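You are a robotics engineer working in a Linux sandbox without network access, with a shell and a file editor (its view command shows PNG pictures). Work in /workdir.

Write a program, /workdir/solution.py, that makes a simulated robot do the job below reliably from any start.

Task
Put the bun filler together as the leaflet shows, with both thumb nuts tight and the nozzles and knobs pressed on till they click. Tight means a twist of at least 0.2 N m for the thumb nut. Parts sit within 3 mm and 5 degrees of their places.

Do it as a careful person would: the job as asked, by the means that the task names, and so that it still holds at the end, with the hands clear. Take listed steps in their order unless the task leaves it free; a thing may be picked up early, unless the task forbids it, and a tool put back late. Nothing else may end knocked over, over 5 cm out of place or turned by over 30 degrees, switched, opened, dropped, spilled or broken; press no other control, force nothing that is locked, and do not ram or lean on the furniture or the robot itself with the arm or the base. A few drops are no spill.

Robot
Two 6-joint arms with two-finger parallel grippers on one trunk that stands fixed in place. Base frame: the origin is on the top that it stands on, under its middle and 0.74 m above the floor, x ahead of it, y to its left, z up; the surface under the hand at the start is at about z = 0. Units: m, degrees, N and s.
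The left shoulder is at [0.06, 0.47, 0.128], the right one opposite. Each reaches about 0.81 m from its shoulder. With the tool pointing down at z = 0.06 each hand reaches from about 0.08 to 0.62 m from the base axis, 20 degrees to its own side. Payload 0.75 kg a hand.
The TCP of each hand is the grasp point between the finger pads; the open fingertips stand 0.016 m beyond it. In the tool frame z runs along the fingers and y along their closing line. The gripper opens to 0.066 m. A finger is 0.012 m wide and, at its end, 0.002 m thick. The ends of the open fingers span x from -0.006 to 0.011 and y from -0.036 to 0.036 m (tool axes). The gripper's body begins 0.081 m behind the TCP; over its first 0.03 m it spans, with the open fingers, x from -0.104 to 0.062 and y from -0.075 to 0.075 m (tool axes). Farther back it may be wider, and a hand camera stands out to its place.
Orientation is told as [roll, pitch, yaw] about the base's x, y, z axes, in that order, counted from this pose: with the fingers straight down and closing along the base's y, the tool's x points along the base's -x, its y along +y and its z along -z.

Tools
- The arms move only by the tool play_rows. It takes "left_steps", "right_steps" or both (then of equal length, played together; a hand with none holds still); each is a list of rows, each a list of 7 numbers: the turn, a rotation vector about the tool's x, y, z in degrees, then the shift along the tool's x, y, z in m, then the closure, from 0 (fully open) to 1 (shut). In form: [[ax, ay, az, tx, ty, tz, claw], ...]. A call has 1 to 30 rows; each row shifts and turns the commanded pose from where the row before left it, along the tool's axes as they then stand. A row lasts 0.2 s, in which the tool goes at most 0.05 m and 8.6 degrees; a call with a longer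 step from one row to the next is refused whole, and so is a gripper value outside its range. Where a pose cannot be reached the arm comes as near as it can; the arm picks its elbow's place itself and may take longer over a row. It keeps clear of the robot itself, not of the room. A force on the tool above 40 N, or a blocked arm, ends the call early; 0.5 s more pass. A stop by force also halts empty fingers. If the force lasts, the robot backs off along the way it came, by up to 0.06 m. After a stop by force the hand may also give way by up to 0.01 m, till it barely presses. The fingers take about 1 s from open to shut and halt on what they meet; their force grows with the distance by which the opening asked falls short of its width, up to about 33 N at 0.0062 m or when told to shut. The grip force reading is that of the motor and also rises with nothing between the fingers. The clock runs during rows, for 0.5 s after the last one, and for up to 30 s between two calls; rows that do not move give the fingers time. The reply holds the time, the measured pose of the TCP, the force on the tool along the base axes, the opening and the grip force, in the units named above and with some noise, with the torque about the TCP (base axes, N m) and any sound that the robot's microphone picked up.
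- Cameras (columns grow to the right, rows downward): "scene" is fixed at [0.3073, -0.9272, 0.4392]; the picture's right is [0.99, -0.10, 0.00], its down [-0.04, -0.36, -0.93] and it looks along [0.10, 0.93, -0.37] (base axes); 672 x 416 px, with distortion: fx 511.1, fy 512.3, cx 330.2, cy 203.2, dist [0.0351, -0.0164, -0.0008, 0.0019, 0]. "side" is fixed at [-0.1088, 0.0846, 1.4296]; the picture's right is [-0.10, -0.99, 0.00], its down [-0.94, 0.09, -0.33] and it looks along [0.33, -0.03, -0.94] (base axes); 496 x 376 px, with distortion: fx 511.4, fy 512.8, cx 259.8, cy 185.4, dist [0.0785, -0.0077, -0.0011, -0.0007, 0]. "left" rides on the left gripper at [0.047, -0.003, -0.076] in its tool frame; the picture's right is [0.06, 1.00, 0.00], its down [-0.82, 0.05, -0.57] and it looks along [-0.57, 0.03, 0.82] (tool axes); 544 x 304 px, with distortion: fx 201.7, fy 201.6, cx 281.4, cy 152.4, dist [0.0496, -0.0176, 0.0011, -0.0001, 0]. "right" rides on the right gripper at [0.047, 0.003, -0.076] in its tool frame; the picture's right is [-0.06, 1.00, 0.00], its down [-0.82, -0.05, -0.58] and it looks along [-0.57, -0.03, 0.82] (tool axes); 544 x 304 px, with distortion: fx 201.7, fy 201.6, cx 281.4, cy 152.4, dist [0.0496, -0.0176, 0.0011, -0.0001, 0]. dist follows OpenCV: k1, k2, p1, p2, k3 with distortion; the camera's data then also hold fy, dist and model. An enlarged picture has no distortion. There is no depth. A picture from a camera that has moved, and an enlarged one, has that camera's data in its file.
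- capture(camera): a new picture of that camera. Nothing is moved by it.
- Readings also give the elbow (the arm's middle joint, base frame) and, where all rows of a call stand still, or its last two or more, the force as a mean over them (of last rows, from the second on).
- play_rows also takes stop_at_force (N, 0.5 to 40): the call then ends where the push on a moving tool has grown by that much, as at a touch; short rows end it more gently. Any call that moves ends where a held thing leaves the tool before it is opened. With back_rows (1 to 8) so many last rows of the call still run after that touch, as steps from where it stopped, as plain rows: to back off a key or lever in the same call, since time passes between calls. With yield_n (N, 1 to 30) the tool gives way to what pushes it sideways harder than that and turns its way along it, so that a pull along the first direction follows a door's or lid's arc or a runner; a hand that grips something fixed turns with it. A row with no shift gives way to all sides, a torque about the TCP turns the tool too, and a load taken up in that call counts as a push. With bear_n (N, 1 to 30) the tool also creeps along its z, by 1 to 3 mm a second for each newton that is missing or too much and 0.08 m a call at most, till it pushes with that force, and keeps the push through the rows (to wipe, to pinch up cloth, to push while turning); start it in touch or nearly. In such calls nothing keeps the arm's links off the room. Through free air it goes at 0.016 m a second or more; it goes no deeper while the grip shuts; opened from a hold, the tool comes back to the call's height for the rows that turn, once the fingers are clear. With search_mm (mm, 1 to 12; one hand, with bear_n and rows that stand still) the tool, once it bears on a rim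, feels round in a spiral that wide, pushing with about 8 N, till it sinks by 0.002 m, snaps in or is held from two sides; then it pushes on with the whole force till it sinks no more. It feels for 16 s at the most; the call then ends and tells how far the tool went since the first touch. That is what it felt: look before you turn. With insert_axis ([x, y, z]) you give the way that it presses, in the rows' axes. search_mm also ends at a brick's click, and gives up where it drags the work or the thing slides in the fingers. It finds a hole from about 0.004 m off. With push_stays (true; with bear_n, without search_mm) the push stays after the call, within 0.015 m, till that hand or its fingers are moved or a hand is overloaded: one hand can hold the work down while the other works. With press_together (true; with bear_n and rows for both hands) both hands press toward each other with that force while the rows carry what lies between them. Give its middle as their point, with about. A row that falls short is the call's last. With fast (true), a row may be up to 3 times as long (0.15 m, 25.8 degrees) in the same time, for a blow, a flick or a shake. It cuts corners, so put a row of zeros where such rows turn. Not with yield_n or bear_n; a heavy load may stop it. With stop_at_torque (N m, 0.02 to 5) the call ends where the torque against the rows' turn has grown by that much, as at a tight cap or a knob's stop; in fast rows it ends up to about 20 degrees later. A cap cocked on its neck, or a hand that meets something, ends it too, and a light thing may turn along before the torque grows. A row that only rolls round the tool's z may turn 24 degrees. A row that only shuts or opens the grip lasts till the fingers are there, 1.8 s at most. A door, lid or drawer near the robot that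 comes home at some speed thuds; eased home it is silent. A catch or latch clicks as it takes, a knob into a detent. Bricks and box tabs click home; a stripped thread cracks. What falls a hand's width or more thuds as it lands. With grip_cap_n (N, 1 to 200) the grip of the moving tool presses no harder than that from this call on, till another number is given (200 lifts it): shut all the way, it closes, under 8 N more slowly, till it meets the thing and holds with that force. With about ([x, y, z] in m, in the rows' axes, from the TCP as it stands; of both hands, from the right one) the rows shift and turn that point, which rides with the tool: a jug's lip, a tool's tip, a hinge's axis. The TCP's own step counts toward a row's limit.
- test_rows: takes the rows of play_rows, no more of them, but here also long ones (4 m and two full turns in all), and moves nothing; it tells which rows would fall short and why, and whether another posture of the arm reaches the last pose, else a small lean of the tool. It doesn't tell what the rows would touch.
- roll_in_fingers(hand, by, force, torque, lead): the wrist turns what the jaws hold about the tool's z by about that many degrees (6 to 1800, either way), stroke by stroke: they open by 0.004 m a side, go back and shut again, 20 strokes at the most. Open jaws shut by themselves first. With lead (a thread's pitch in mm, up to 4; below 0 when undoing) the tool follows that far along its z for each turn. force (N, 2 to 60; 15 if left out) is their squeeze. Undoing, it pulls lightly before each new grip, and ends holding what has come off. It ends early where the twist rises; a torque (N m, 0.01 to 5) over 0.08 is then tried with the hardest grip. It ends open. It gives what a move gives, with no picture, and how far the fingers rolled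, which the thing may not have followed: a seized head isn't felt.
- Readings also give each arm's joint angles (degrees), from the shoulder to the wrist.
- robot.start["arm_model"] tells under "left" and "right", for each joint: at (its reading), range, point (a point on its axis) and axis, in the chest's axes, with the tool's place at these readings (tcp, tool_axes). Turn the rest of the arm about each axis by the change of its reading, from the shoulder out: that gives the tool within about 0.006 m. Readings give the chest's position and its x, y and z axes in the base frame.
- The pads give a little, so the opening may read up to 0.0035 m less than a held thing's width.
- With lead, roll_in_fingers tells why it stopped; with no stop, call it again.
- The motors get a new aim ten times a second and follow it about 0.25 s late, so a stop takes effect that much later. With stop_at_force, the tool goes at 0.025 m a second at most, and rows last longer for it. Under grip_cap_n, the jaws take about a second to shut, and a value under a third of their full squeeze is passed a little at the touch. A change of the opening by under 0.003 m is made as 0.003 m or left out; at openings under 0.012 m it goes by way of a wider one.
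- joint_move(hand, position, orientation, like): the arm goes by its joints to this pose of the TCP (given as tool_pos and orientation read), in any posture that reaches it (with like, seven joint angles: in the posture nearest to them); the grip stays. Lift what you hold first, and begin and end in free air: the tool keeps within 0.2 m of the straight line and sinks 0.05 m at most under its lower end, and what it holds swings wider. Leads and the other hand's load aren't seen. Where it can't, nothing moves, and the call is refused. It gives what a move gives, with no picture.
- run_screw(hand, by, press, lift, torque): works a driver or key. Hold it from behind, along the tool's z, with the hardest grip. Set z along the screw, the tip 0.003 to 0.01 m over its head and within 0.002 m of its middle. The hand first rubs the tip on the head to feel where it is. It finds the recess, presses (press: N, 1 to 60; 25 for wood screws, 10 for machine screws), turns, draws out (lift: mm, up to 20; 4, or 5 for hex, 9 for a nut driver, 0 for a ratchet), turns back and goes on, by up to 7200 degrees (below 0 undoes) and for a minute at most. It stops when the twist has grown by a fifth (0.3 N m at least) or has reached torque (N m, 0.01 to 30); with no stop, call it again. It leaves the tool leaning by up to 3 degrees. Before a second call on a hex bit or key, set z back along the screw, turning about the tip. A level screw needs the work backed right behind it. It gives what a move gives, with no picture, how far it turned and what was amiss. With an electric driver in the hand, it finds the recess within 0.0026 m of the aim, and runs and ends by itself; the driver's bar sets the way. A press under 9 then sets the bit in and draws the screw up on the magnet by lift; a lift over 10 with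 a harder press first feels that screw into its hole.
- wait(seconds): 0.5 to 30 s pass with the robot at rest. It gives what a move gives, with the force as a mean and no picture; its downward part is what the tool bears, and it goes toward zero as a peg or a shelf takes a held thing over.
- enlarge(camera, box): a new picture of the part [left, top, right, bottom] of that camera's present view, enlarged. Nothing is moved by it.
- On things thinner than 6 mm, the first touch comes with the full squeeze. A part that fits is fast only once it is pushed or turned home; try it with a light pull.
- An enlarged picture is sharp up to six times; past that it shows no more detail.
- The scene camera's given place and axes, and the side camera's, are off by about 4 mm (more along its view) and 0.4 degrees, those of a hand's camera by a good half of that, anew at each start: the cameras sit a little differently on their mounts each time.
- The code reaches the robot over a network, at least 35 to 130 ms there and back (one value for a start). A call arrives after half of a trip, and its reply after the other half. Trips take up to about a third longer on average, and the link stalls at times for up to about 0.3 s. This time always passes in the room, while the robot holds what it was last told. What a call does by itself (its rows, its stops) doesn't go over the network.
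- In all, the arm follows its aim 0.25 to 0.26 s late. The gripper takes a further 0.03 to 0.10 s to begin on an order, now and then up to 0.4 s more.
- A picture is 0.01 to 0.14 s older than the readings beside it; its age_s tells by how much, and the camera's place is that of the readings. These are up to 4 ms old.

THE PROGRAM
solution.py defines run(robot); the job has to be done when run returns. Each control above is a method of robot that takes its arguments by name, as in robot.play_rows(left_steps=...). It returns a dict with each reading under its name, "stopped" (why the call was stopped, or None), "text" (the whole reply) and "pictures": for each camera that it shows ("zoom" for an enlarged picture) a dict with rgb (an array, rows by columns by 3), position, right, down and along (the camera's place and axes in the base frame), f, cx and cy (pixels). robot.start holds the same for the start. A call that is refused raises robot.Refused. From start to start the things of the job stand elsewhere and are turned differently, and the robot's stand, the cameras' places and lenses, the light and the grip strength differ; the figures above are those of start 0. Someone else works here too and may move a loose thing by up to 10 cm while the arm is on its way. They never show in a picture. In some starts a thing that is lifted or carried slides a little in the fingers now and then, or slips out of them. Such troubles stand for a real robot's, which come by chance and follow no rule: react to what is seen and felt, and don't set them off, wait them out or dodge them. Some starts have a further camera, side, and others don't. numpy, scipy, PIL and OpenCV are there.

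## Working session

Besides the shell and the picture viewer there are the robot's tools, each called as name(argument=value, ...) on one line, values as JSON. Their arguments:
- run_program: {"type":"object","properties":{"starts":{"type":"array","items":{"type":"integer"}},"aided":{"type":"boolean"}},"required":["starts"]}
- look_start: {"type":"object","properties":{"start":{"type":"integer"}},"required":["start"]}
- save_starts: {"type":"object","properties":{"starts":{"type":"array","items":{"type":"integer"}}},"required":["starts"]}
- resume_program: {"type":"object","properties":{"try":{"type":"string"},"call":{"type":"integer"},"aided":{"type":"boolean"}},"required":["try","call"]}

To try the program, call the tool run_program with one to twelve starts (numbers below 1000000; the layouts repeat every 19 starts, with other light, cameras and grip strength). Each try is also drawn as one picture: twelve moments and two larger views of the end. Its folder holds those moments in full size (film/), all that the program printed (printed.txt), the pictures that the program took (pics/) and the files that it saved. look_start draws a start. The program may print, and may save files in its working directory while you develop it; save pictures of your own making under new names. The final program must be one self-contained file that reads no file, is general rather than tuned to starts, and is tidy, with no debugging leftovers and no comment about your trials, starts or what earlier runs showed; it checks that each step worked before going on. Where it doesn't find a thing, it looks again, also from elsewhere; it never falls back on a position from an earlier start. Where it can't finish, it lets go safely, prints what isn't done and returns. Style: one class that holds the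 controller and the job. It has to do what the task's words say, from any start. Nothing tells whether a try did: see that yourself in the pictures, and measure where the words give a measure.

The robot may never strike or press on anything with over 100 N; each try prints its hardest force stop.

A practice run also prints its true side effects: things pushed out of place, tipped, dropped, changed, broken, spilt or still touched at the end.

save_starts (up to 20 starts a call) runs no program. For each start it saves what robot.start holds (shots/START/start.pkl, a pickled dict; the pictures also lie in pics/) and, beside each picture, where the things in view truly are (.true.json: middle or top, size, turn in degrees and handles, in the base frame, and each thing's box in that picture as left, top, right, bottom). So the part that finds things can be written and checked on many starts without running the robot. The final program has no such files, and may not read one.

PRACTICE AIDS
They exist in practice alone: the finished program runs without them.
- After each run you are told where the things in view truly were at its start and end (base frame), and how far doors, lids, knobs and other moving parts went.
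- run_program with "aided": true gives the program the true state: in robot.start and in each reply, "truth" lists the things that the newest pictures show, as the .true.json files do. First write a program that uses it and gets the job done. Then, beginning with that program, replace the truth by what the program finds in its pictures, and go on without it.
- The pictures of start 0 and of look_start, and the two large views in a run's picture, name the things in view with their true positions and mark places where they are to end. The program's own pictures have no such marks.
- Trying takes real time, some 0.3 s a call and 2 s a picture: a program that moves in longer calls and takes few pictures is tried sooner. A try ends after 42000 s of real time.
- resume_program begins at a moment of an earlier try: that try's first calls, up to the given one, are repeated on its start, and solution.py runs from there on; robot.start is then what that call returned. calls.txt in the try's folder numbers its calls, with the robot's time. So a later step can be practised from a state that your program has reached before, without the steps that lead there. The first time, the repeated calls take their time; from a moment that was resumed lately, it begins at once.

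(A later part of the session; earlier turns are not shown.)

```bash
cd /workdir; ./lg 052 206 | awk '/STEP 6 /{p=1} /STEP 7 /{p=0} p' | cut -c1-250
```

```text
[342 556s] STEP 6 clamp plate
[342 556s] PLAN clamp plate [300. 353. -0.] left 10/10 cost 5.0 to [130. -100. 0.] 0s
[342 556s] PICK clamp plate left [300. 353. -0.] cost 5.05 slant 0.00 lean 10.00
[346 564s] locate seek q0.48 e276 [1.3 -0.8 1. 0. -0.1 0.1]
[347 566s] settle True 1 [-0.4 -0.8 0.4]
[348 566s] locate seek q0.60 e290 [-0.3 0. -0.4 -0. -0. -0.]
[349 568s] settle True 1 [1.1 0.3 -0.1]
[351 571s] STOP stopped in row 4 (left hand): the held thing left the tool; the commanded pose is now the measured one
[351 571s] PRINT Setback: the clamp plate is not between the fingers
[354 574s] STEP 6 clamp plate
[358 579s] SPOT left [235. 399. 300.] 1s 1 looks ['clamp plate']
[358 579s] MISSING []
[358 579s] PLAN clamp plate [303. 354. 0.] left 10/10 cost 5.5 to [130. -100. 0.] 0s
[358 579s] PICK clamp plate left [303. 354. 0.] cost 5.51 slant 0.00 lean 10.00
[361 587s] locate seek q0.66 e277 [-0.8 -0.6 -0.1 0. 0.2 -0.]
[362 588s] settle True 1 [0.8 0.6 1.6]
[363 588s] locate seek q0.68 e289 [-0.1 -0.1 -0.1 0.1 0.1 -0.]
[364 590s] settle True 1 [-0.9 -0.2 0.1]
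[367 593s] measure_hold fit q0.64 e283 [-0.1 0. -0.2 0. 0.2 0.]
[367 593s] measure_hold seek q0.64 e283 [-0.1 0. -0.2 0. 0.2 0.]
[367 593s] hold [3.2 0. 11.9] axis [-10.4 -0.] w 55.20
[370 604s] measure_hold fit q0.57 e285 [0.5 -0. -5.8 -0.2 0.3 0.1]
[370 604s] measure_hold seek q0.59 e285 [0.7 -0. -6. -0.2 0.2 0.1]
[370 604s] hold [3.7 0. 17.7] axis [-10.6 0.2] w 55.00
[373 608s] PLAN clamp plate [130. -102. 1.] right 5/5 cost 2.6 to seat 0s
[373 608s] PICK clamp plate right [130. -102. 1.] cost 2.57 slant 0.00 lean 5.00
[377 617s] locate seek q0.70 e303 [1.8 0.3 0.6 0. -0.3 0.]
[379 620s] settle True 2 [-0.9 0.1 -0.5]
[380 620s] locate seek q0.68 e303 [-0.3 0.1 -0.2 0.1 -0.2 0.]
[381 621s] settle True 1 [0.3 -1.8 0.3]
[384 624s] measure_hold fit q0.69 e287 [-0.1 -0.4 -0.4 0.1 0.2 0.1]
[384 624s] measure_hold seek q0.69 e287 [-0.1 -0.4 -0.4 0.2 0.2 0.1]
[384 624s] hold [2.1 0.4 12.7] axis [-4.8 0.1] w 55.50
[385 627s] STOP stopped in row 5 (right hand): the held thing left the tool; the commanded pose is now the measured one
[385 627s] PRINT Setback: the clamp plate is not between the fingers
[388 630s] STEP 6 clamp plate
[392 634s] SPOT right [103. -271. 303.] 1s 1 looks ['clamp plate']
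[392 634s] MISSING []
[392 634s] PLAN clamp plate [125. -111. 0.] right 0/0 cost 3.7 to seat 0s
[392 634s] PICK clamp plate right [125. -111. 0.] cost 3.73 slant 0.00 lean 0.00
[395 638s] locate seek q0.67 e302 [-0.9 2.4 1.4 -0.1 0.4 0.1]
[396 640s] settle True 1 [0. 0.7 0.1]
[397 640s] locate seek q0.68 e307 [-0.1 0.1 -0.2 -0. 0.4 -0.1]
[398 642s] settle True 1 [-0.4 -0.2 0.1]
[401 645s] measure_hold fit q0.69 e292 [-0. 0.4 -0.4 -0.1 0. 0.1]
[401 645s] measure_hold seek q0.69 e292 [-0. 0.4 -0.4 -0.1 0. 0.1]
[401 645s] hold [2.2 0.4 11.7] axis [0. 0.1] w 55.20
[402 647s] STOP stopped in row 4 (right hand): the held thing left the tool; the commanded pose is now the measured one
[402 647s] PRINT Setback: the clamp plate is not between the fingers
[405 650s] STEP 6 clamp plate
[409 655s] SPOT right [120. -246. 301.] 1s 1 looks ['clamp plate']
[409 655s] MISSING []
[409 655s] PLAN clamp plate [124. -113. 1.] right 15/15 cost 3.9 to seat 0s
[409 655s] PICK clamp plate right [124. -113. 1.] cost 3.89 slant 0.00 lean 15.00
[412 659s] locate seek q0.75 e267 [-0.2 2.2 -0. 0. 0.2 0.]
[413 661s] settle True 1 [-1.2 0.8 -0.8]
[414 661s] locate seek q0.69 e295 [-0.4 0.3 0. -0. 0.1 0.]
[415 663s] settle True 1 [-0.7 0.6 -0.9]
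[418 666s] measure_hold fit q0.68 e283 [0.5 0.4 -0.3 0.2 -0.2 0.1]
[418 666s] measure_hold seek q0.68 e283 [0.5 0.4 -0.3 0.2 -0.2 0.1]
[418 666s] hold [2.6 0.3 11.] axis [-14.8 -0.2] w 55.50
[421 671s] measure_hold fit q0.64 e569 [0.2 0. -0.1 -0.1 -0.1 -0.]
[421 671s] measure_hold seek q0.64 e569 [0.2 0. -0.1 -0.1 -0.1 -0.]
[421 671s] hold [2.5 0.4 11.1] axis [-14.7 -0.1] w 55.50
[421 671s] measure_filler seek q0.45 e1142 [0.2 0.1 0.5 0.2 0.3 -0.1]
[421 671s] measure_seat fit q0.50 e162 [0.1 0.3 -0. 0. 0.2 -0.]
[421 671s] measure_seat fit q0.49 e180 [-0.2 0. -0. 0.1 0.2 -0.]
[422 673s] settle True 1 [-0.9 0.3 -0.5]
[429 683s] SINK True [-0.8 0.2 0.8] F [3.8, 2.5, 13.3]
[431 685s] PRESS 6 False 6:0.2,0.8,0.8/10 0:0.1,0.7,0.8/6
[437 692s] measure_filler seek q0.41 e1914 [-0.2 0.3 -0.1 0. 0.2 -0.3]
[437 692s] placement fit q0.65 e435 [0. 0.6 -0. -0.5 -0.1 -0.]
[437 692s] placement seek q0.65 e430 [-0. 0.7 -4.2 -0.5 -0.1 0.]
[437 692s] PLACED clamp plate [0.3 0.5 0.3 -0.5 -0.1 -0.] clicked False 
[437 692s] checkpoint 6
```

```bash
cd /workdir && cat src/h_handling.py
```

```text
    # ------------------------------------------------------------ measuring parts

    def locate(self, hand, thing, millimetres):
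        """Looks at a loose thing and corrects its pose."""
        corners = moved(thing.pose, thing.kind.frame)
        view = self.look(hand, np.vstack([corners + millimetres * MM, corners - millimetres * MM]), wide=False)
        found = self.examine(view, thing.kind, thing.pose, millimetres, self.bodies([thing]))
        if found.quality < 0.3:
            self.lose(thing, thing.pose, "is not where it was")
        thing.pose = at_rest(thing.kind, found.pose)

    def measure_hold(self, hand, view=None):
        """Corrects where the held part sits in the fingers."""
        self.check_hold(hand)
        arm, expected = self.arms[hand], self.held_pose(hand)
        kind, pads, bodies = arm.held.kind, inverse(arm.hold) @ GRIP, self.bodies()
        view = view or self.look(hand, moved(expected, kind.frame), wide=False)
        found = fit(view, kind.shapes, expected, doubt((1.2, 0.5, 1.2), (0.7, 2, 0.7), pads), bodies)
        slid = seek(view, kind.shapes, expected, doubt((3, 0.5, 4), (1, 7, 1), pads), bodies)
        found = slid if slid.quality > found.quality + 0.06 else found
        if found.quality > 0.3:
            arm.hold = inverse(self.tool(hand)) @ found.pose

    def seated(self):
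        return [thing for thing in self.things if thing.state == "seated"]

    def measure_filler(self, hand, view, near):
        """The filler's pose as this view has it, measured best near that pose on the filler."""
        arm = self.arms[hand]
        filler = BASE + [placed(thing.kind.shapes[0], thing.pose) for thing in self.seated()]
        bodies = [(thing.kind.shapes, thing.pose) for thing in self.things if thing.state == "loose"]
        bodies += [(arm.held.kind.shapes, self.held_pose(hand))] if arm.held else []
        found = seek(view, filler, self.base, doubt(2, 0.4, near), bodies)
        if found.quality < 0.3:
            shifted = seek(view, filler, self.base, doubt((8, 8, 2), (0.4, 0.4, 2), near), bodies)
            found = shifted if shifted.quality > found.quality + 0.08 else found
        if found.quality < 0.2:
            self.oriented = False
            raise RuntimeError("the filler's base is not where it was")
        slip = untwist(inverse(self.base @ near) @ found.pose @ near) * (0.5, 0.5, 0, 0, 0, 0.5)
        self.base = self.base @ near @ twist(slip) @ inverse(near)
        return found.pose

    def measure_seat(self, hand, step, view):
        """Where the step's seat is, from the filler as it stands and from the parts that lead there."""
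        arm, seated, filler = self.arms[hand], self.seated(), self.measure_filler(hand, view, step.seat)
        held = [(arm.held.kind.shapes, self.held_pose(hand))] if arm.held else []
        seat, tops = pose(place=(filler @ step.seat)[:3, 3]) @ spin(Z, heading(filler)), []
        for mate in seated:
            if mate.kind.name == step.mate and length((mate.pose - step.seat)[:2, 3]) < 0.03:
                bodies = [(thing.kind.shapes, filler @ thing.pose) for thing in seated if thing is not mate]
                seen = fit(view, mate.kind.shapes, filler @ mate.pose, doubt((0.7, 0.7, 0.2), 0.5), bodies + held)
                tops.append((inverse(seat) @ seen.pose @ lift(mate.kind.height))[:2, 3])
        if tops:
            turn = np.arctan((tops[1] - tops[0])[Y] / (tops[1] - tops[0])[X]) if len(tops) == 2 else 0
            seat = seat @ shift(*np.mean(tops, 0), 0) @ spin(Z, turn)
        return seat

    def line_up(self, hand, step):
        """Measures the held part and its seat in one picture; gives the seat."""
        corners = step.kind.frame * (1.2, 1.2, 1)
        mouth = moved(self.base @ step.seat @ lift(step.gate), step.kind.shapes[0].box * (1.2, 1.2, 0))
        view = self.look(hand, np.vstack([moved(self.held_pose(hand), corners), mouth]))
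        self.measure_hold(hand, view)
        return self.measure_seat(hand, step, view)

    def placement(self, hand, thing, step):
        """Looks at a released part from aside; gives its pose against its seat."""
        kind, seat = thing.kind, self.base @ step.seat
        middle, bodies = middle_of(kind, seat), self.bodies([thing])
        reach = length(kind.shapes[0].box[0] - kind.shapes[0].box[-1]) / 2
        postures = np.vstack([self.viewpoints(hand, middle, distance + reach, (0, 15, 30), 0.025)
                              for distance in (0.13, 0.18)])

        def merit(q):
            tool = tool_at(hand, q)
            view = Record(pose=tool @ self.arms[hand].mount,
                          bodies=[([FINGER], tool @ T) for T in finger_poses(FULL_OPENING)])
            ray = view.pose[:3, 3] - middle
            return (outline(view, kind.shapes, seat, bodies)[2].sum() * length(ray[:2]) / length(ray) ** 2
                    / (2 + np.abs(q - self.joints(hand)).max()))

        if len(postures):
            self.travel(hand, tool_at(hand, max(postures[::len(postures) // 40 + 1], key=merit)))
            self.set_opening(hand, FULL_OPENING)
        view = self.look(hand, moved(seat, kind.frame * 1.3))
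        thing.state, thing.pose = "loose", seat
        filler = self.measure_filler(hand, view, step.seat)
        seat = filler @ step.seat
        bodies = [(BASE, filler)] + [(other.kind.shapes, filler @ other.pose) for other in self.seated()]
        found = fit(view, kind.shapes, seat, doubt((0.5, 0.5, 1.5), (1, 1, 0.5)), bodies)
        raised = seek(view, kind.shapes, seat @ lift(4 * MM), doubt((1, 1, 5), (3, 3, 1)), bodies)
        found = raised if raised.quality > found.quality + 0.06 else found
        if found.quality * min(colour_share(view, kind, found.pose, bodies) / 0.65, 1) < 0.3:
            self.seat_empty = True
            self.lose(thing, seat, "is not at its seat")
        error, sight = inverse(seat) @ found.pose, unit((inverse(seat) @ view.pose)[:3, 3] - (0, 0, kind.height / 2))
        depth = middle_of(kind, error)[:2] @ sight[:2] / max(sight[:2] @ sight[:2], 0.3)
        return shift(*-sight * np.clip(depth, -6 * MM, 6 * MM)) @ error

    # ------------------------------------------------------------ taking and leaving parts

    def check_hold(self, hand):
        arm = self.arms[hand]
        thing, opening = arm.held, self.opening(hand) + 1.3 * MM
        if opening < max(thing.kind.width - 4.5 * MM, 3 * MM) or "left the tool" in (self.reply["stopped"] or ""):
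            arm.held = None
            self.lose(thing, self.tool(hand), "is not between the fingers")

    def reach_for(self, hand, thing, tool, opening):
        """Brings the open fingers round a part, looking at it twice on the way; gives the tool pose."""
        grasp = inverse(thing.pose) @ tool
        top = moved(thing.pose, thing.kind.skin)[:, Z].max() - (tool @ GRIP)[Z, 3]
        self.set_opening(hand, opening)
        self.travel(hand, self.above(hand, tool, top + 0.04))
        self.locate(hand, thing, 6)
        self.settle(hand, lift(top + 0.009) @ thing.pose @ grasp, (2, 3), 3)
        self.locate(hand, thing, 1.5)
        self.settle(hand, thing.pose @ grasp, (1.8, 1.3))
        return thing.pose @ grasp

    def pick_up(self, move):
        hand, thing, kind, arm = move.hand, move.thing, move.thing.kind, self.arms[move.hand]
        self.reach_for(hand, thing, move.take, kind.width + 0.013)
        self.set_opening(hand, 0, 2)
        hold = inverse(self.tool(hand)) @ thing.pose @ lift(kind.grip)
        righting = Rotation.from_rotvec(np.cross(hold[:3, Z], unit(hold[:3, Z] * (1, 0, 1)))).as_matrix()
        arm.hold = pose(righting @ hold[:3, :3], hold[:3, 3] * (1, 0, 1)) @ lift(-kind.grip)
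        arm.held, arm.move, thing.state = thing, move, "held"
        self.check_hold(hand)
        if self.opening(hand) > kind.width + 3 * MM:
            self.release(hand, thing.pose)
            self.lose(thing, thing.pose, "is not what the fingers closed on")
        self.withdraw(hand)
        self.measure_hold(hand)

    def withdraw(self, hand):
        """Lifts the tool straight up, until what it holds is free of the filler."""
        arm, rise = self.arms[hand], 0.025
        for step in STEPS if arm.held else ():
            place = (inverse(self.base @ step.seat) @ self.held_pose(hand))[:3, 3]
            if step.kind is arm.held.kind and length(place[:2]) < 0.012:
                rise = max(step.over + 0.015 - place[Z], 0.01)
        self.drive(hand, self.raised(hand, self.tool(hand), self.tool(hand)[Z, 3] + rise), 0.4)

    def holding_at(self, hand, place):
        """The tool pose that has the held part at place, turned as nearly as may be as planned."""
        arm = self.arms[hand]
        turn = heading(inverse(place) @ arm.move.put @ arm.hold)
        if not arm.held.kind.turned:
            turn = np.round(turn / np.pi) * np.pi
        return place @ spin(Z, turn) @ inverse(arm.hold)

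    def height(self, hand, place):
        return self.held_pose(hand)[Z, 3] - place[Z, 3]

    def release(self, hand, place):
        """Opens the fingers and lifts them clear of the part."""
        arm = self.arms[hand]
        thing, top = arm.held, moved(self.held_pose(hand), arm.held.kind.skin)[:, Z].max()
        thing.state, thing.pose, arm.held = "loose", place, None
        self.set_opening(hand, thing.kind.width + 0.011, 2)
        self.glide(hand, lift(top + 0.02 - (self.tool(hand) @ GRIP)[Z, 3]) @ self.tool(hand))

    def put_down(self, move):
        hand = move.hand
        self.travel(hand, lift(0.02) @ self.holding_at(hand, move.place))
        self.measure_hold(hand)
        self.glide(hand, lift(-2.5 * MM) @ self.holding_at(hand, move.place), 0.2, free=False)
        self.release(hand, at_rest(move.thing.kind, self.held_pose(hand)))

    def set_aside(self, hand):
        """Puts the held part on a free place of the table."""
        move = self.arms[hand].move
        thing = move.thing
        for stance in sorted(thing.kind.stances, key=lambda T: -T[Z, Z]):
            options = [(*self.best_grasp(thing, self.site(thing.kind, place), move.hold), place)
                       for place in self.free_places(thing, stance, 8)]
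            cost, put, place = min(options, key=lambda option: option[0], default=(np.inf, None, None))
            if np.isfinite(cost):
                move.put, move.place = put, place
                return self.put_down(move)
        move.put, move.place = move.take, thing.pose
        self.put_down(move)

    # ------------------------------------------------------------ fitting parts

    def bear(self, hand, target, force):
        """Pushes down from that pose with about so many newtons."""
        ramp = np.linspace(0, force, int(force / 5) + 2)[1:]
        self.follow(hand, [joints_for(hand, target)] * len(ramp), push=ramp, rest=2)

    def press(self, hand, target, force):
        """Pushes ever harder, up to that force or a click, and eases off again."""
        for push in np.linspace(6, force, int(force / 3.1)):
            if self.clicked or not self.follow(hand, [joints_for(hand, target)], push):
                break
        self.follow(hand, [joints_for(hand, target)] * 2, push=0.5)

    def stir(self, hand, target, radius):
        """Rubs the held part round a small circle while it bears lightly on what stops it."""
        angle = np.arange(1, 13) * np.pi / 3
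        radii = radius * np.minimum(np.arange(12)[::-1] / 3, 1)
        circle = shift(radii * np.cos(angle), radii * np.sin(angle), 0) @ target
        self.follow(hand, joints_for(hand, circle), push=1)

    def sink(self, hand, seat, bottom, forces):
        """Lowers the held part to a height over its seat.  False if something holds it up."""
        home, floor = self.holding_at(hand, seat), bottom + 2.5 * MM
        for _ in range(30):
            if self.clicked or self.height(hand, seat) < floor:
                return True
            goal = max(self.height(hand, seat) - 0.01, bottom - 2 * MM)
            self.glide(hand, lift(goal) @ home, 0.25, free=False)
            stuck = self.height(hand, seat)
            if stuck > max(goal + 3 * MM, floor):
                self.stir(hand, lift(max(stuck - 5 * MM, bottom - 2 * MM)) @ home, 1.5 * MM)
                for force in (*forces, None):
                    if self.clicked or self.height(hand, seat) < max(stuck - 2.5 * MM, floor):
                        break
                    if force is None:
                        return False
                    self.bear(hand, lift(stuck - MM) @ home, force)
        return False

    def insert(self, hand, step):
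        """Works the held part down onto its seat, or to the start of its thread; gives the seat."""
        kind = step.kind
        bottom = {"set": 0, "click": CATCH_HEIGHT, "screw": THREAD_LENGTH}[step.finish]
        self.travel(hand, lift(step.over + 0.022) @ self.holding_at(hand, self.base @ step.seat))
        seat = self.line_up(hand, step)
        if step.over > step.gate:
            self.settle(hand, lift(step.over + 6 * MM) @ self.holding_at(hand, seat), (1.8, 3), 3)
        for attempt in range(12):
            if not self.grip_is_sound(hand):
                raise RuntimeError(f"the {kind.name} has shifted too far in the fingers")
            dx, dy, turn = self.random.normal(size=3) * min(attempt // 2, 3) * 0.4
            aim = seat @ shift(dx * MM, dy * MM, 0) @ spin(Z, 0 if kind.turned else turn * DEG)
            if self.height(hand, seat) > step.gate:
                self.settle(hand, lift(step.gate + 4 * MM) @ self.holding_at(hand, aim), (1.2, 2.5))
            forces = (6,) if kind.top is None or bottom else (9, 15, 21)[:2 + (attempt > 0)]
            if not self.sink(hand, aim, bottom, forces):
                stuck = self.height(hand, seat)
                clear = step.gate + 0.012 if stuck > step.gate - 5 * MM else stuck + 5 * MM
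                self.glide(hand, lift(clear) @ self.holding_at(hand, seat), free=False)
                seat = self.line_up(hand, step)
                continue
            if step.finish != "screw":
                force = 28 if step.finish == "click" else 6 if kind.top is None else 16
                self.press(hand, self.holding_at(hand, aim), force)
            return seat
        raise RuntimeError(f"the {kind.name} does not go in")

    def grip_is_sound(self, hand):
        """Whether the held part still sits in the fingers nearly as it was taken."""
        arm = self.arms[hand]
        kind = arm.held.kind
        planned = inverse(kind.holds[arm.move.hold % len(kind.holds)]) @ lift(kind.grip)
        actual = arm.hold @ lift(kind.grip)
        return length((planned - actual)[:3, 3]) < 0.012 and planned[:3, Z] @ actual[:3, Z] > np.cos(20 * DEG)

    def press_top(self, thing, step, force):
        """Presses on a released part with the fingertips."""
        kind, site = thing.kind, self.seat_site(step)
        move = self.easiest_move(thing, site, np.argsort(kind.holds[:, Z, Z])[:17])
        if not np.isfinite(move.cost):
            raise RuntimeError(f"the {kind.name} cannot be reached from above")
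        hand, (opening, height) = move.hand, kind.top
        touch = inverse(site.place) @ lift(height + 4 * MM - kind.grip) @ move.take
        proud = thing.pose[Z, 3] - site.place[Z, 3]
        self.set_opening(hand, opening)
        self.travel(hand, self.above(hand, site.place @ touch, kind.height - height + proud + 0.025))
        seat = self.measure_seat(hand, step, self.look(hand, moved(thing.pose, kind.frame * 1.5)))
        self.settle(hand, lift(kind.height - height + proud + 7 * MM) @ seat @ touch, (1.3, 2.5), 4)
        self.glide(hand, seat @ touch, 0.25, free=False)
        self.press(hand, seat @ touch, force)
        self.glide(hand, lift(kind.height - height + 0.03) @ seat @ touch)

    def tighten(self, nut, step):
        """Runs a nut down its stud, stroke by stroke.  True once it has twice withstood a firm twist.

        Only the short strokes near the thread's end count: in a long one a finger may meet the hopper, and the
        pads would ride off a tight nut.  They slip on it with a twist that rises and falls along its ribs, so the
        strokes end at different angles.  None ends by a torque stop, after which the wrist would swing back.
        """
        seat = self.base @ step.seat
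        hand, home, swing = self.rolling_grasp(nut, seat)
        height = np.clip(nut.pose[Z, 3] - seat[Z, 3], 0, THREAD_LENGTH + MM)
        nut.pose = at_rest(nut.kind, lift(height) @ seat)
        home = self.reach_for(hand, nut, home @ shift(-1.5 * MM, 0, 0), NUT_OPENING)
        home = lift(height + seat[Z, 3] - nut.pose[Z, 3]) @ home
        left, ahead, firm = height, 0, 0
        while firm < 2 and left > -4 * MM:
            short = left < LAST_TURNS
            back = min(swing, 25 * DEG) if short else swing
            self.roll(hand, -ahead - back)
            start, ahead = home @ spin(Z, -back), back * self.random.uniform(-0.2, 0.75) if short else back
            if length(self.miss(hand, start) * (1, 1, 0.7)) > 3 * MM:
                self.settle(hand, start, (1.5, 2.5), 4)
            self.set_opening(hand, 0)
            if abs(self.opening(hand) - nut.kind.width) > 5 * MM:
                raise RuntimeError("the fingers miss the thumb nut")
            if left > max(height - 0.3 * MM, 0.7 * THREAD_LENGTH):
                self.follow(hand, [self.joints(hand)], push=2)
            self.roll(hand, back + ahead)
            loaded = self.wrist_torque(hand)
            self.set_opening(hand, NUT_OPENING)
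            left -= THREAD_PITCH * (back + ahead) / (2 * np.pi)
            if self.wrist_torque(hand) - loaded > TIGHT:
                firm, left = firm + short, min(left, LAST_TURNS)
        self.roll(hand, -ahead)
        self.glide(hand, self.above(hand, self.tool(hand), 0.035))
        return firm == 2

    # ------------------------------------------------------------ the job

    def make_room(self):
        """Moves those parts to a free place that the growing filler would hem in before their turn."""
        for thing in list(self.things):
            site, present = self.resting_site(thing, askew=True), self.things
            turn = max(number for number, step in enumerate(STEPS) if step.kind is thing.kind)
            move = self.easiest_move(thing, site)
            self.things = present + [Record(kind=step.kind, pose=step.seat, state="seated") for step in STEPS[:turn]]
            later, self.things = self.easiest_move(thing, site), present
            if later.cost > max(move.cost + 2, 8):
                self.pick_up(move)
                self.set_aside(move.hand)

    def fetch(self, step):
        """Gets a part for the step into a hand that can take it to its seat."""
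        if self.lacks(step.kind):
            self.search()
        for _ in range(4):
            loose = [thing for thing in self.things if thing.kind is step.kind and thing.state == "loose"]
            in_the_way = [thing for thing in loose if on_filler(thing.kind, thing.pose)]
            moves = [move for thing in in_the_way or loose for move in [self.plan(thing, step)] if move]
            if not loose:
                raise RuntimeError(f"no {step.kind.name} is to be seen")
            if not moves:
                self.lose(loose[0], loose[0].pose, "cannot be reached where it was seen")
            move = min(moves, key=lambda option: option.cost)
            self.pick_up(move)
            if move.place is not None:
                self.put_down(move)
            elif self.grip_is_sound(move.hand):
                return
            else:
                self.set_aside(move.hand)
        raise RuntimeError(f"the {step.kind.name} cannot be brought into a good grip")

    def left_at_seat(self, step):
        """A nut that sits on the step's stud, or a part that was lost over the seat and so may stand there."""
        seat = self.base @ step.seat
        for thing in self.things:
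            if thing.state == "loose" and thing.kind is step.kind and step.finish == "screw":
                if length((thing.pose - seat)[:3, 3]) < THREAD_LENGTH + 3 * MM:
                    return thing
        if self.seat_empty or self.last_seen is None or length(self.last_seen - seat[:2, 3]) > 0.03:
            return None
        self.last_seen = None
        self.things.append(Record(kind=step.kind, pose=seat, state="loose"))
        return self.things[-1]

    def carry_out(self, step):
        """Fits one part and makes sure that it is home: by sight, and by its click or its twist."""
        if not self.oriented:
            self.get_bearings()
        thing, tight = self.left_at_seat(step), False
        if thing is None:
            self.fetch(step)
            thing, self.clicked, self.seat_empty = self.arms[self.hand].held, False, False
            self.release(self.hand, self.insert(self.hand, step))
        for force in (24, 28, 31, None):
            error = self.placement(self.hand, thing, step)
            thing.pose = at_rest(thing.kind, self.base @ step.seat @ error)
            miss = middle_of(thing.kind, error) - middle_of(thing.kind, np.eye(4))
            upright, slack = error[Z, Z] > np.cos(4.2 * DEG), 2 * MM * self.clicked
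            home = upright and length(miss[:2]) < 2.5 * MM + slack and miss[Z] < 2.2 * MM + slack
            viewpoint = self.hand, self.joints(self.hand)
            if home and {"set": True, "click": self.clicked, "screw": tight}[step.finish]:
                thing.state, thing.pose, self.seat_empty = "seated", step.seat, True
                return
            if force and step.finish == "screw" and miss[Z] < THREAD_LENGTH + 3 * MM:
                tight = self.tighten(thing, step)
            elif force and thing.kind.top is not None and miss[Z] < step.gate and (upright or force < 25):
                self.press_top(thing, step, force)
            else:
                raise RuntimeError(f"the {thing.kind.name} is not home")
            self.mishaps.append(viewpoint)

    def let_go(self):
        """Gets both hands empty and up."""
        for hand, arm in self.arms.items():
            if not arm.held:
                self.set_opening(hand, min(self.opening(hand) + 0.008, FULL_OPENING))
            if arm.held or self.tool(hand)[Z, 3] < 0.18:
                self.withdraw(hand)
            if arm.held:
                self.set_aside(hand)

    def persist(self, action, *arguments):
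        """Tries an action until it works, putting things right after each setback."""
        self.mishaps = []
        for attempt in range(ATTEMPTS):
            try:
                if attempt:
                    self.let_go()
                action(*arguments)
                return True
            except (RuntimeError, ValueError, self.robot.Refused) as setback:
                print("Setback:", setback)
                self.mishaps += [(self.hand, self.joints(self.hand))] if self.hand else []
        return False

    def work(self):
        done = 0
        if self.persist(self.get_bearings) and self.persist(self.search):
            self.persist(self.make_room)
            while done < len(STEPS) and self.persist(self.carry_out, STEPS[done]):
                done += 1
        self.persist(self.park)
        left = [step.kind.name for step in STEPS[done:]]
        print("Not fitted: " + ", ".join(left) if left else "The bun filler is put together.")

    def park(self):
        self.let_go()
        for hand in HANDS:
            self.move_clear(hand, self.home(hand))


def run(robot):
    BunFillerAssembler(robot).work()
```

```bash
cd /workdir && ./tx 052 192 290 301 left; ./lg 052 192 | sed -n 1,200p | cut -c1-220
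```

```text
--- 290 left: 5 [0.4858,-0.011,0.0871] [1.9,-0.6,4.0] [0.15,0.17,0.0] 0.0247 0.0 [48.5,44.1,0.0,53.3,0.0,54.8,1.4]
--- 292 left: 4 [0.4856,-0.0109,0.0708] [-0.1,0.3,2.9] [0.09,0.11,-0.04] 0.0247 0.1 [48.5,44.8,0.0,55.0,-0.1,52.4,1.5]
--- 293 left: 2 [0.4855,-0.0108,0.0697] [-5.6,6.6,3.2] [-0.06,-0.14,0.06] 0.0107 24.1 [48.4,44.9,0.0,55.0,0.2,52.4,1.1]
--- 294 left: 4 [0.4857,-0.0115,0.0947] [-1.1,1.4,-4.3] [-0.13,-0.14,-0.02] 0.0107 23.9 [48.4,44.1,0.0,51.8,0.4,56.4,0.7]
--- 296 left: 23 [0.4724,0.0031,0.0675] [-7.8,9.4,15.4] [0.31,0.27,-0.06] 0.0107 23.9 [47.9,62.0,0.0,18.8,2.0,89.5,-4.6]
--- 299 left: 3 [0.4873,-0.0138,0.0683] [5.5,-5.9,5.9] [0.04,0.0,0.03] 0.0 19.2 [47.9,63.3,0.0,17.0,2.1,83.7,-4.8] !stopped in row 3 (left hand): the force on the tool passed its limit a
--- 300 left: 1 [0.486,-0.0117,0.0689] [-5.2,5.7,-1.0] [-0.11,-0.07,0.05] 0.0081 0.0 [47.9,63.8,0.0,15.8,2.0,85.1,-4.8]
--- 301 left: 5 [0.4766,-0.0007,0.0935] [1.0,-1.9,-3.2] [-0.09,-0.04,0.01] 0.0081 0.0 [47.9,60.7,0.0,16.7,2.0,89.6,-4.8]
[70 110s] base [443.89 -83.29 0. 0. 0. 84.86] leaflet [538.37 -78.29 0. 0. 0. -4.24]
[70 110s] checkpoint bearings
[81 118s] SPOT left [234. 255. 300.] 18s 7 looks ['thumb nut', 'inlet valve', 'lid', 'outlet valve', 'push bar', 'barrel']
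[92 143s] SPOT right [232. -273. 298.] 26s 7 looks ['thumb nut', 'knob', 'rod guide', 'outlet valve', 'piston', 'nozzle']
[96 176s] SPOT left [494. 385. 299.] 7s 0 looks []
[105 190s] SPOT right [232. -403. 300.] 19s 5 looks ['rod guide', 'nozzle', 'piston']
[112 213s] SPOT left [103. 123. 299.] 13s 4 looks ['inlet valve', 'barrel']
[115 230s] SPOT left [360. 381. 298.] 0s 0 looks []
[118 235s] SPOT left [313. 84. 278.] 0s 0 looks []
[123 242s] SPOT right [361. -399. 298.] 5s 1 looks ['knob']
[127 253s] SPOT left [494. 385. 299.] 0s 0 looks []
[131 259s] SPOT right [104. -273. 299.] 0s 0 looks []
[136 265s] SPOT left [234. 385. 300.] 1s 1 looks ['clamp plate']
[136 265s] MISSING []
[136 265s] thing thumb nut [110. 21. 11.] [0. 0. 1.] 
[136 265s] thing inlet valve [316. -144. 10.] [0. 0. 1.] 
[136 265s] thing lid [553. 281. 18.] [0. 0. 1.] 
[136 265s] thing outlet valve [227. -103. 10.] [0. 0. 1.] 
[136 265s] thing push bar [432. 229. 5.] [0. 0. 1.] 
[136 265s] thing barrel [321. -28. 33.] [0. 0. 1.] 
[136 265s] thing thumb nut [290. -390. 11.] [0. 0. 1.] 
[136 265s] thing knob [512. -431. 9.] [0. 0. 1.] 
[136 265s] thing rod guide [155. -201. 7.] [0. 0. 1.] 
[136 265s] thing outlet valve [438. -365. 11.] [0. 0. 1.] 
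[136 265s] thing piston [268. -180. 45.] [0. 0. 1.] 
[136 265s] thing nozzle [327. -300. 17.] [0.06 1. 0.] 
[136 265s] thing rod guide [563. -313. 9.] [0. 0. 1.] 
[136 265s] thing nozzle [129. -309. 19.] [-0.81 -0.58 0.] 
[136 265s] thing piston [388. -290. 45.] [0. 0. 1.] 
[136 265s] thing inlet valve [357. 198. 10.] [0. 0. 1.] 
[136 265s] thing barrel [136. 165. 32.] [0. 0. 1.] 
[136 265s] thing knob [700. -313. 9.] [0. 0. 1.] 
[136 265s] thing clamp plate [217. 348. 5.] [0. 0. 1.] 
[136 265s] leaflet [538.37 -78.29 0. 0. 0. -4.24]
[136 265s] checkpoint search
[136 265s] checkpoint room
[136 265s] STEP 0 inlet valve
[136 265s] PLAN inlet valve [316. -144. -1.] right 10/10 cost 4.4 to seat 0s
[136 265s] PLAN inlet valve [357. 198. -1.] left 5/5 cost 6.3 to [205. -25. 0.] 0s
[136 265s] PICK inlet valve right [316. -144. -1.] cost 4.40 slant 0.00 lean 10.00
[139 276s] locate seek q0.59 e137 [1.7 -3.6 1.4 0.3 0. -0.]
[140 278s] settle True 1 [0.7 -0.7 0.6]
[141 278s] locate seek q0.52 e135 [-0.3 0.5 -0.8 0.4 0.4 0.]
[142 280s] settle True 1 [-0.2 -0.7 0.]
[145 282s] measure_hold fit q0.70 e69 [-0. 0.1 0.2 1.5 0.8 -0.]
[145 282s] measure_hold seek q0.71 e69 [0. 0. 0.5 1.8 1. -0.]
[145 282s] hold [3.3 -0. 11.3] axis [-8.3 0.] w 10.70
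[148 287s] measure_hold fit q0.68 e136 [-0.1 0.1 -0.2 0.2 0.2 -0.]
[148 287s] measure_hold seek q0.68 e136 [-0.1 0.1 -0.3 0.2 0.2 -0.]
[148 287s] hold [3.2 0. 11.5] axis [-8. -0.] w 10.70
[148 287s] measure_filler seek q0.32 e370 [-1.4 0.1 0.7 0.5 0.3 -0.5]
[149 289s] settle True 1 [0. 0.4 0.2]
[150 290s] stir from [0.4 -0.1 5.3] F [2.2, 2.0, 8.8]
[152 294s] SINK True [0.8 0. 2.2] F [3.7, 3.2, 12.1]
[158 300s] PRESS 16 False 6:0.2,1.0,1.9/10 8:-0.2,0.3,0.9/9 11:-0.2,0.3,0.9/13 14:-0.6,-0.0,0.2/18 16:-0.6,-0.1,0.1/17 0:-0.8,0.1,-0.2/11
[164 307s] measure_filler seek q0.33 e1136 [-0.4 0.5 0.4 -0. 0.2 -0.]
[164 307s] placement fit q0.61 e204 [-0.3 -0.3 0. 0.2 0.6 -0.]
[164 307s] placement seek q0.59 e210 [-0.2 -0. -3. -2. -1.8 -0.]
[164 307s] PLACED inlet valve [-0.4 -0.2 0.2 0.2 0.6 -0.] clicked False 
[164 307s] checkpoint 0
[164 307s] STEP 1 inlet valve
[164 307s] PLAN inlet valve [357. 198. -1.] left 15/15 cost 5.4 to seat 0s
[164 307s] PICK inlet valve left [357. 198. -1.] cost 5.43 slant 0.00 lean 15.00
[168 315s] locate seek q0.66 e135 [-1.1 -1.5 1. -0. -0.1 -0.]
[169 316s] settle True 1 [0.4 0.8 1.7]
[170 316s] locate seek q0.63 e135 [0.3 -0.4 -0.1 -0.1 -0.2 -0.]
[171 318s] settle True 1 [1. -0.3 0.6]
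[174 321s] measure_hold fit q0.69 e75 [0.4 -0.4 0.4 -1.6 -1.7 0.]
[174 321s] measure_hold seek q0.70 e75 [0.3 -0.3 0.7 -2.1 -2.3 0.]
[174 321s] hold [3.9 -0. 11.5] axis [-12.8 -0.1] w 10.70
[177 324s] measure_hold fit q0.66 e151 [0. -0.1 0. -0.4 -0.5 0.]
[177 324s] measure_hold seek q0.66 e151 [0. -0. 0.2 -0.6 -0.7 0.]
[177 324s] hold [4. -0. 11.5] axis [-12.1 -0.1] w 10.70
[177 324s] measure_filler seek q0.36 e474 [0.4 -0.8 -0.1 -0.1 -0.2 0.2]
[178 326s] settle True 1 [-1. 0.1 -0.5]
[179 328s] stir from [-1.3 -0.1 5.7] F [1.6, -2.4, 11.3]
[181 332s] bear 9 [-1. -0.1 -2.3] [-0.2 1. 2.4] F [-1.1, 1.1, 9.3] 10.70
[181 332s] SINK True [-0.2 1. 2.4] F [-1.1, 1.1, 9.3]
[187 338s] PRESS 16 False 6:-1.1,-0.3,1.8/12 8:-0.8,-0.1,0.8/13 11:-0.8,-0.1,0.7/12 14:-0.9,-0.2,0.6/18 16:-1.6,0.7,-0.3/16 0:-1.4,0.8,0.1/12
[193 344s] measure_filler seek q0.41 e1359 [1.4 1.4 1.6 0.5 -0.2 0.3]
[193 344s] placement fit q0.55 e202 [0.1 -0.2 -0.7 -0.2 -0.2 0.]
[193 344s] placement seek q0.56 e204 [0. -0.4 -4.9 -0.5 -0.2 -0.]
[193 344s] PLACED inlet valve [0.2 -0.1 -0.6 -0.2 -0.2 0.] clicked False 
[193 344s] checkpoint 1
[193 344s] STEP 2 outlet valve
[193 344s] PLAN outlet valve [227. -103. -1.] right 15/15 cost 5.4 to seat 0s
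[193 344s] PLAN outlet valve [438. -365. -0.] right 15/15 cost 5.4 to seat 0s
[193 344s] PICK outlet valve right [227. -103. -1.] cost 5.38 slant 0.00 lean 15.00
[197 353s] locate seek q0.63 e135 [1.1 -3.1 0.1 0.4 -0.4 0.]
[198 355s] settle True 1 [0.4 -0.5 0.7]
[199 355s] locate seek q0.51 e134 [0.4 0.3 -0.1 0.6 -0.2 0.]
[200 356s] settle True 1 [-0.6 0.3 0.1]
[203 359s] measure_hold fit q0.71 e70 [0.1 0.4 0.2 2. -0.5 0.]
[203 359s] measure_hold seek q0.72 e70 [0.1 0.3 0.4 2.4 -0.6 0.]
[203 359s] hold [3.2 -0. 11.4] axis [-12.9 -0.] w 10.70
[206 363s] measure_hold fit q0.64 e140 [0.2 0.2 -0.2 0.5 -0.3 0.]
[206 363s] measure_hold seek q0.65 e138 [0.2 0.2 -0.1 0.6 -0.5 0.]
[206 363s] hold [3.2 -0.1 11.6] axis [-12.4 0.1] w 10.70
[206 363s] measure_filler seek q0.30 e596 [-1. -0.3 1.9 -0. 0.2 0.2]
[207 365s] settle True 1 [-0.2 -0.6 -0.4]
[209 368s] stir from [0.5 -0.6 2.9] F [4.2, 3.2, 8.7]
[210 371s] SINK True [0.2 -0.2 0.5] F [-1.2, 0.2, 7.3]
[216 376s] PRESS 16 False 6:0.4,0.0,0.4/9 8:0.3,-0.1,0.5/10 11:0.2,-0.1,0.4/12 14:0.1,-0.2,-0.1/14 16:-0.6,-0.8,-1.4/15 0:-0.6,-0.6,-1.7/12
[222 382s] measure_filler seek q0.32 e1091 [0.1 -0.1 0.5 -0.2 0.2 -0.2]
[222 382s] placement fit q0.45 e212 [-0.3 0.6 -0.3 -0.5 -0.3 0.]
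[222 382s] placement seek q0.47 e212 [-0.6 1.1 -3.2 -0.8 -0.7 0.]
[222 382s] PLACED outlet valve [0.1 0. -1.5 -0.5 -0.3 0.] clicked False 
[222 382s] checkpoint 2
[222 382s] STEP 3 outlet valve
[222 382s] PLAN outlet valve [438. -365. -0.] right 25/25 cost 8.1 to seat 0s
[222 382s] PICK outlet valve right [438. -365. -0.] cost 8.11 slant 0.00 lean 25.00
[225 388s] locate seek q0.56 e135 [1.9 4.6 0.7 0.2 -0.3 -0.]
[226 390s] settle True 1 [-1. -0.3 0.7]
[227 390s] locate seek q0.53 e133 [0.1 -0.2 0.3 0.1 -0.2 0.]
[228 392s] settle True 1 [-0. 0.5 1.1]
[231 394s] measure_hold fit q0.66 e79 [0.1 -0. 0.7 0.7 -2.8 0.]
[231 394s] measure_hold seek q0.68 e78 [-0. -0. 1. 0.9 -3.5 -0.]
[231 394s] hold [3.9 -0. 11.7] axis [-22.3 0.] w 10.70
[234 400s] measure_hold fit q0.62 e169 [0. -0. -1.8 0.2 -1. -0.]
[234 400s] measure_hold seek q0.62 e169 [0.1 0. -1.9 0.1 -1. -0.]
[234 400s] hold [4.8 -0. 13.3] axis [-21.2 0.2] w 10.70
[234 400s] measure_filler seek q0.34 e505 [-1.1 1.1 2.4 -0.1 0.4 -0.5]
[236 402s] settle True 2 [-0.6 -1. -0.9]
[237 404s] stir from [0.3 -0. 6.2] F [5.2, 6.2, 10.3]
[239 408s] bear 9 [0.4 0.6 0.7] [0.6 -0.4 5.9] F [-3.3, -3.0, 10.0] 10.70
[240 410s] bear 15 [0.4 0.4 0.7] [0.4 -0.4 5.9] F [7.1, 8.8, 18.9] 10.70
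[240 410s] SINK False [0.4 -0.4 5.9] F [7.1, 8.8, 18.9]
[243 412s] measure_hold fit q0.62 e169 [-1. -0.3 0.4 -1.2 3.8 0.]
[243 412s] measure_hold seek q0.64 e171 [-1. -0.3 0.2 -1.5 4.8 0.]
[243 412s] hold [4.6 -0. 12.9] axis [-25.2 0.3] w 10.70
[243 412s] measure_filler seek q0.36 e488 [-0.1 1. 1.5 -0. 0.2 -0.3]
[246 416s] settle True 3 [0.5 -0.1 -0.7]
[247 417s] stir from [1.1 -1. 4.9] F [4.3, 4.0, 5.2]
[249 421s] bear 9 [0.1 -0.9 -0.7] [-0.9 -0.2 3.2] F [8.0, 7.0, 10.4] 10.70
[250 423s] bear 15 [-0.7 -2.2 -3.6] [-2.3 0.4 0.2] F [-1.3, -0.3, 11.0] 10.70
[250 423s] SINK True [-2.3 0.4 0.2] F [-1.3, -0.3, 11.0]
[256 429s] PRESS 16 False 6:-0.8,-2.0,-0.3/13 8:-0.6,-1.8,-0.5/15 11:-0.6,-1.8,-0.4/14 14:-0.6,-1.8,-0.4/12 16:-0.7,-1.9,-0.4/16 0:-0.7,-1.7,-1.1/9
[262 435s] measure_filler seek q0.36 e948 [-0.4 0.5 1.4 -0.2 -0.1 0.]
[262 435s] placement fit q0.46 e204 [0.3 -0.3 -0.6 -0. -0.9 0.]
[262 435s] placement seek q0.53 e210 [1.2 -0.7 -4.6 -2. -4.3 -0.]
[262 435s] PLACED outlet valve [0.8 -0.4 -0.1 -2. -4.3 -0.] clicked False 
[267 444s] measure_filler seek q0.39 e1007 [0.2 -1.2 -0.2 -0. -0.4 0.3]
[269 447s] settle True 2 [0.5 -1. -1.1]
[278 456s] PRESS 24 False 6:-1.2,0.9,1.7/8 9:-1.2,0.8,1.5/11 12:-1.1,0.9,1.3/18 15:-1.6,2.0,1.1/15 18:-1.5,2.3,0.9/21 21:-1.9,3.6,0.5/25 24:-2.5,4.2,0.6/31 0:-0.3,1.8,2.0/8
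[283 461s] measure_filler seek q0.47 e1318 [-0.4 -0.3 -0.4 -0.1 0.3 0.]
[283 461s] placement fit q0.54 e210 [0.5 -0.6 1. -0.5 0.8 0.]
[283 461s] placement seek q0.60 e216 [0.7 -0.5 -1.3 -4. 5.2 0.]
[283 461s] PLACED outlet valve [-0.5 -1.4 1.1 -4. 5.2 0.] clicked False 
[283 461s] PRINT Setback: the outlet valve is not home
[286 465s] STEP 3 outlet valve
[286 465s] PLAN outlet valve [490. 1. 37.] left 25/25 cost 10.7 to seat 0s
[286 465s] PICK outlet valve left [490. 1. 37.] cost 10.65 slant 0.00 lean 25.00
[289 468s] locate seek q0.68 e110 [0.3 -0.5 0.7 -5.5 -2.7 0.]
[290 470s] settle True 1 [0.3 -0.3 1.]
[291 470s] locate seek q0.64 e109 [1. -2. 0.1 -5.4 -3. 0.]
[292 471s] settle True 1 [-0.1 0.2 -0.2]
[295 474s] measure_hold fit q0.51 e64 [2.5 -2.7 -1.5 -3.6 -3. -0.]
[295 474s] measure_hold seek q0.63 e67 [1.8 -2. 0.5 -8. -7.8 -0.]
[295 474s] hold [2.6 -0.1 10.6] axis [-13.7 0.2] w 10.70
[298 479s] measure_hold fit q0.57 e136 [-1. 1.2 1.5 2. 1.9 0.]
[298 479s] measure_hold seek q0.57 e134 [-1.1 1.3 1.6 2.1 2.1 0.]
[298 479s] hold [3.1 0. 8.9] axis [-16.5 0.1] w 10.70
[298 479s] measure_filler seek q0.42 e568 [-3.1 -5.5 1.6 -0.4 -0.2 0.2]
[298 479s] SINK True [22.8 24.4 1.8] F [-7.8, 9.4, 15.4]
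[299 481s] STOP stopped in row 3 (left hand): the force on the tool passed its limit at 40 N (the readings are from after the 
[299 481s] PRINT Setback: the outlet valve is not between the fingers
[302 484s] STEP 3 outlet valve
[306 488s] measure_filler seek q0.48 e1408 [0.9 2.5 -0.3 -0.1 0.5 0.]
[306 488s] placement fit q0.15 e210 [0.1 0. 0.4 -0.2 0.8 0.]
[306 488s] placement seek q0.19 e156 [0.8 -0.8 -9.3 -1.2 0.2 0.]
[306 488s] PRINT Setback: the outlet valve is not at its seat
[309 492s] STEP 3 outlet valve
[313 498s] SPOT left [476. 115. 303.] 2s 1 looks ['outlet valve']
[313 498s] MISSING []
[313 498s] PLAN outlet valve [466. 29. 36.] left 25/25 cost 9.3 to seat 0s
[313 498s] PICK outlet valve left [466. 29. 36.] cost 9.28 slant 0.00 lean 25.00
[316 507s] locate seek q0.68 e135 [0.8 -0.8 -0.1 -0. -1. -0.]
[317 509s] settle True 1 [-0.9 1.6 0.3]
[318 509s] locate seek q0.58 e133 [0.4 -0.1 0.2 -0.1 -1.2 -0.]
[319 510s] settle True 1 [-0.7 0.5 1.1]
[322 513s] measure_hold fit q0.56 e75 [0.4 -0.2 0.6 -0.7 -2.5 -0.]
[322 513s] measure_hold seek q0.57 e74 [0.3 -0.2 0.8 -1. -3.3 -0.]
[322 513s] hold [2.8 -0. 12.6] axis [-22.1 0.1] w 10.70
[325 516s] measure_hold fit q0.66 e149 [0.3 -0.1 -0.2 -0.4 -0.6 -0.]
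[325 516s] measure_hold seek q0.66 e147 [0.3 -0.1 -0.1 -0.5 -0.8 0.]
[325 516s] hold [2.8 -0. 12.8] axis [-21.4 0.3] w 10.70
[325 516s] measure_filler seek q0.39 e910 [1.5 0.4 -0.1 0.2 -0.7 0.]
[326 518s] settle True 1 [-1. 0.6 -2.]
[327 520s] stir from [0. -0.7 4.4] F [0.3, -1.9, 7.3]
[328 523s] SINK True [0.4 -0.5 0.4] F [-4.5, 4.3, 2.8]
[334 529s] PRESS 16 False 6:0.5,0.3,0.2/7 8:-0.1,0.5,-0.1/10 11:-0.6,0.8,-1.1/14 14:-0.6,0.9,-1.3/13 16:-0.6,0.8,-1.3/16 0:-0.5,1.2,-1.0/13
[340 534s] measure_filler seek q0.40 e1263 [0.7 0. 0.1 -0.1 0.2 -0.2]
[340 534s] placement fit q0.50 e202 [1. -0. 0. -0. 0. -0.]
[340 534s] placement seek q0.50 e204 [1.7 0.6 -2.6 -2.3 -0.4 0.]
[340 534s] PLACED outlet valve [0.8 -0.4 -0.3 -0. 0. -0.] clicked False 
[340 534s] checkpoint 3
[340 534s] STEP 4 barrel
[340 534s] PLAN barrel [321. -28. -2.] right 10/10 cost 2.7 to seat 0s
[340 534s] PLAN barrel [136. 165. -3.] right 25/25 cost 5.7 to seat 0s
[340 534s] PICK barrel right [321. -28. -2.] cost 2.74 slant 0.00 lean 10.00
```

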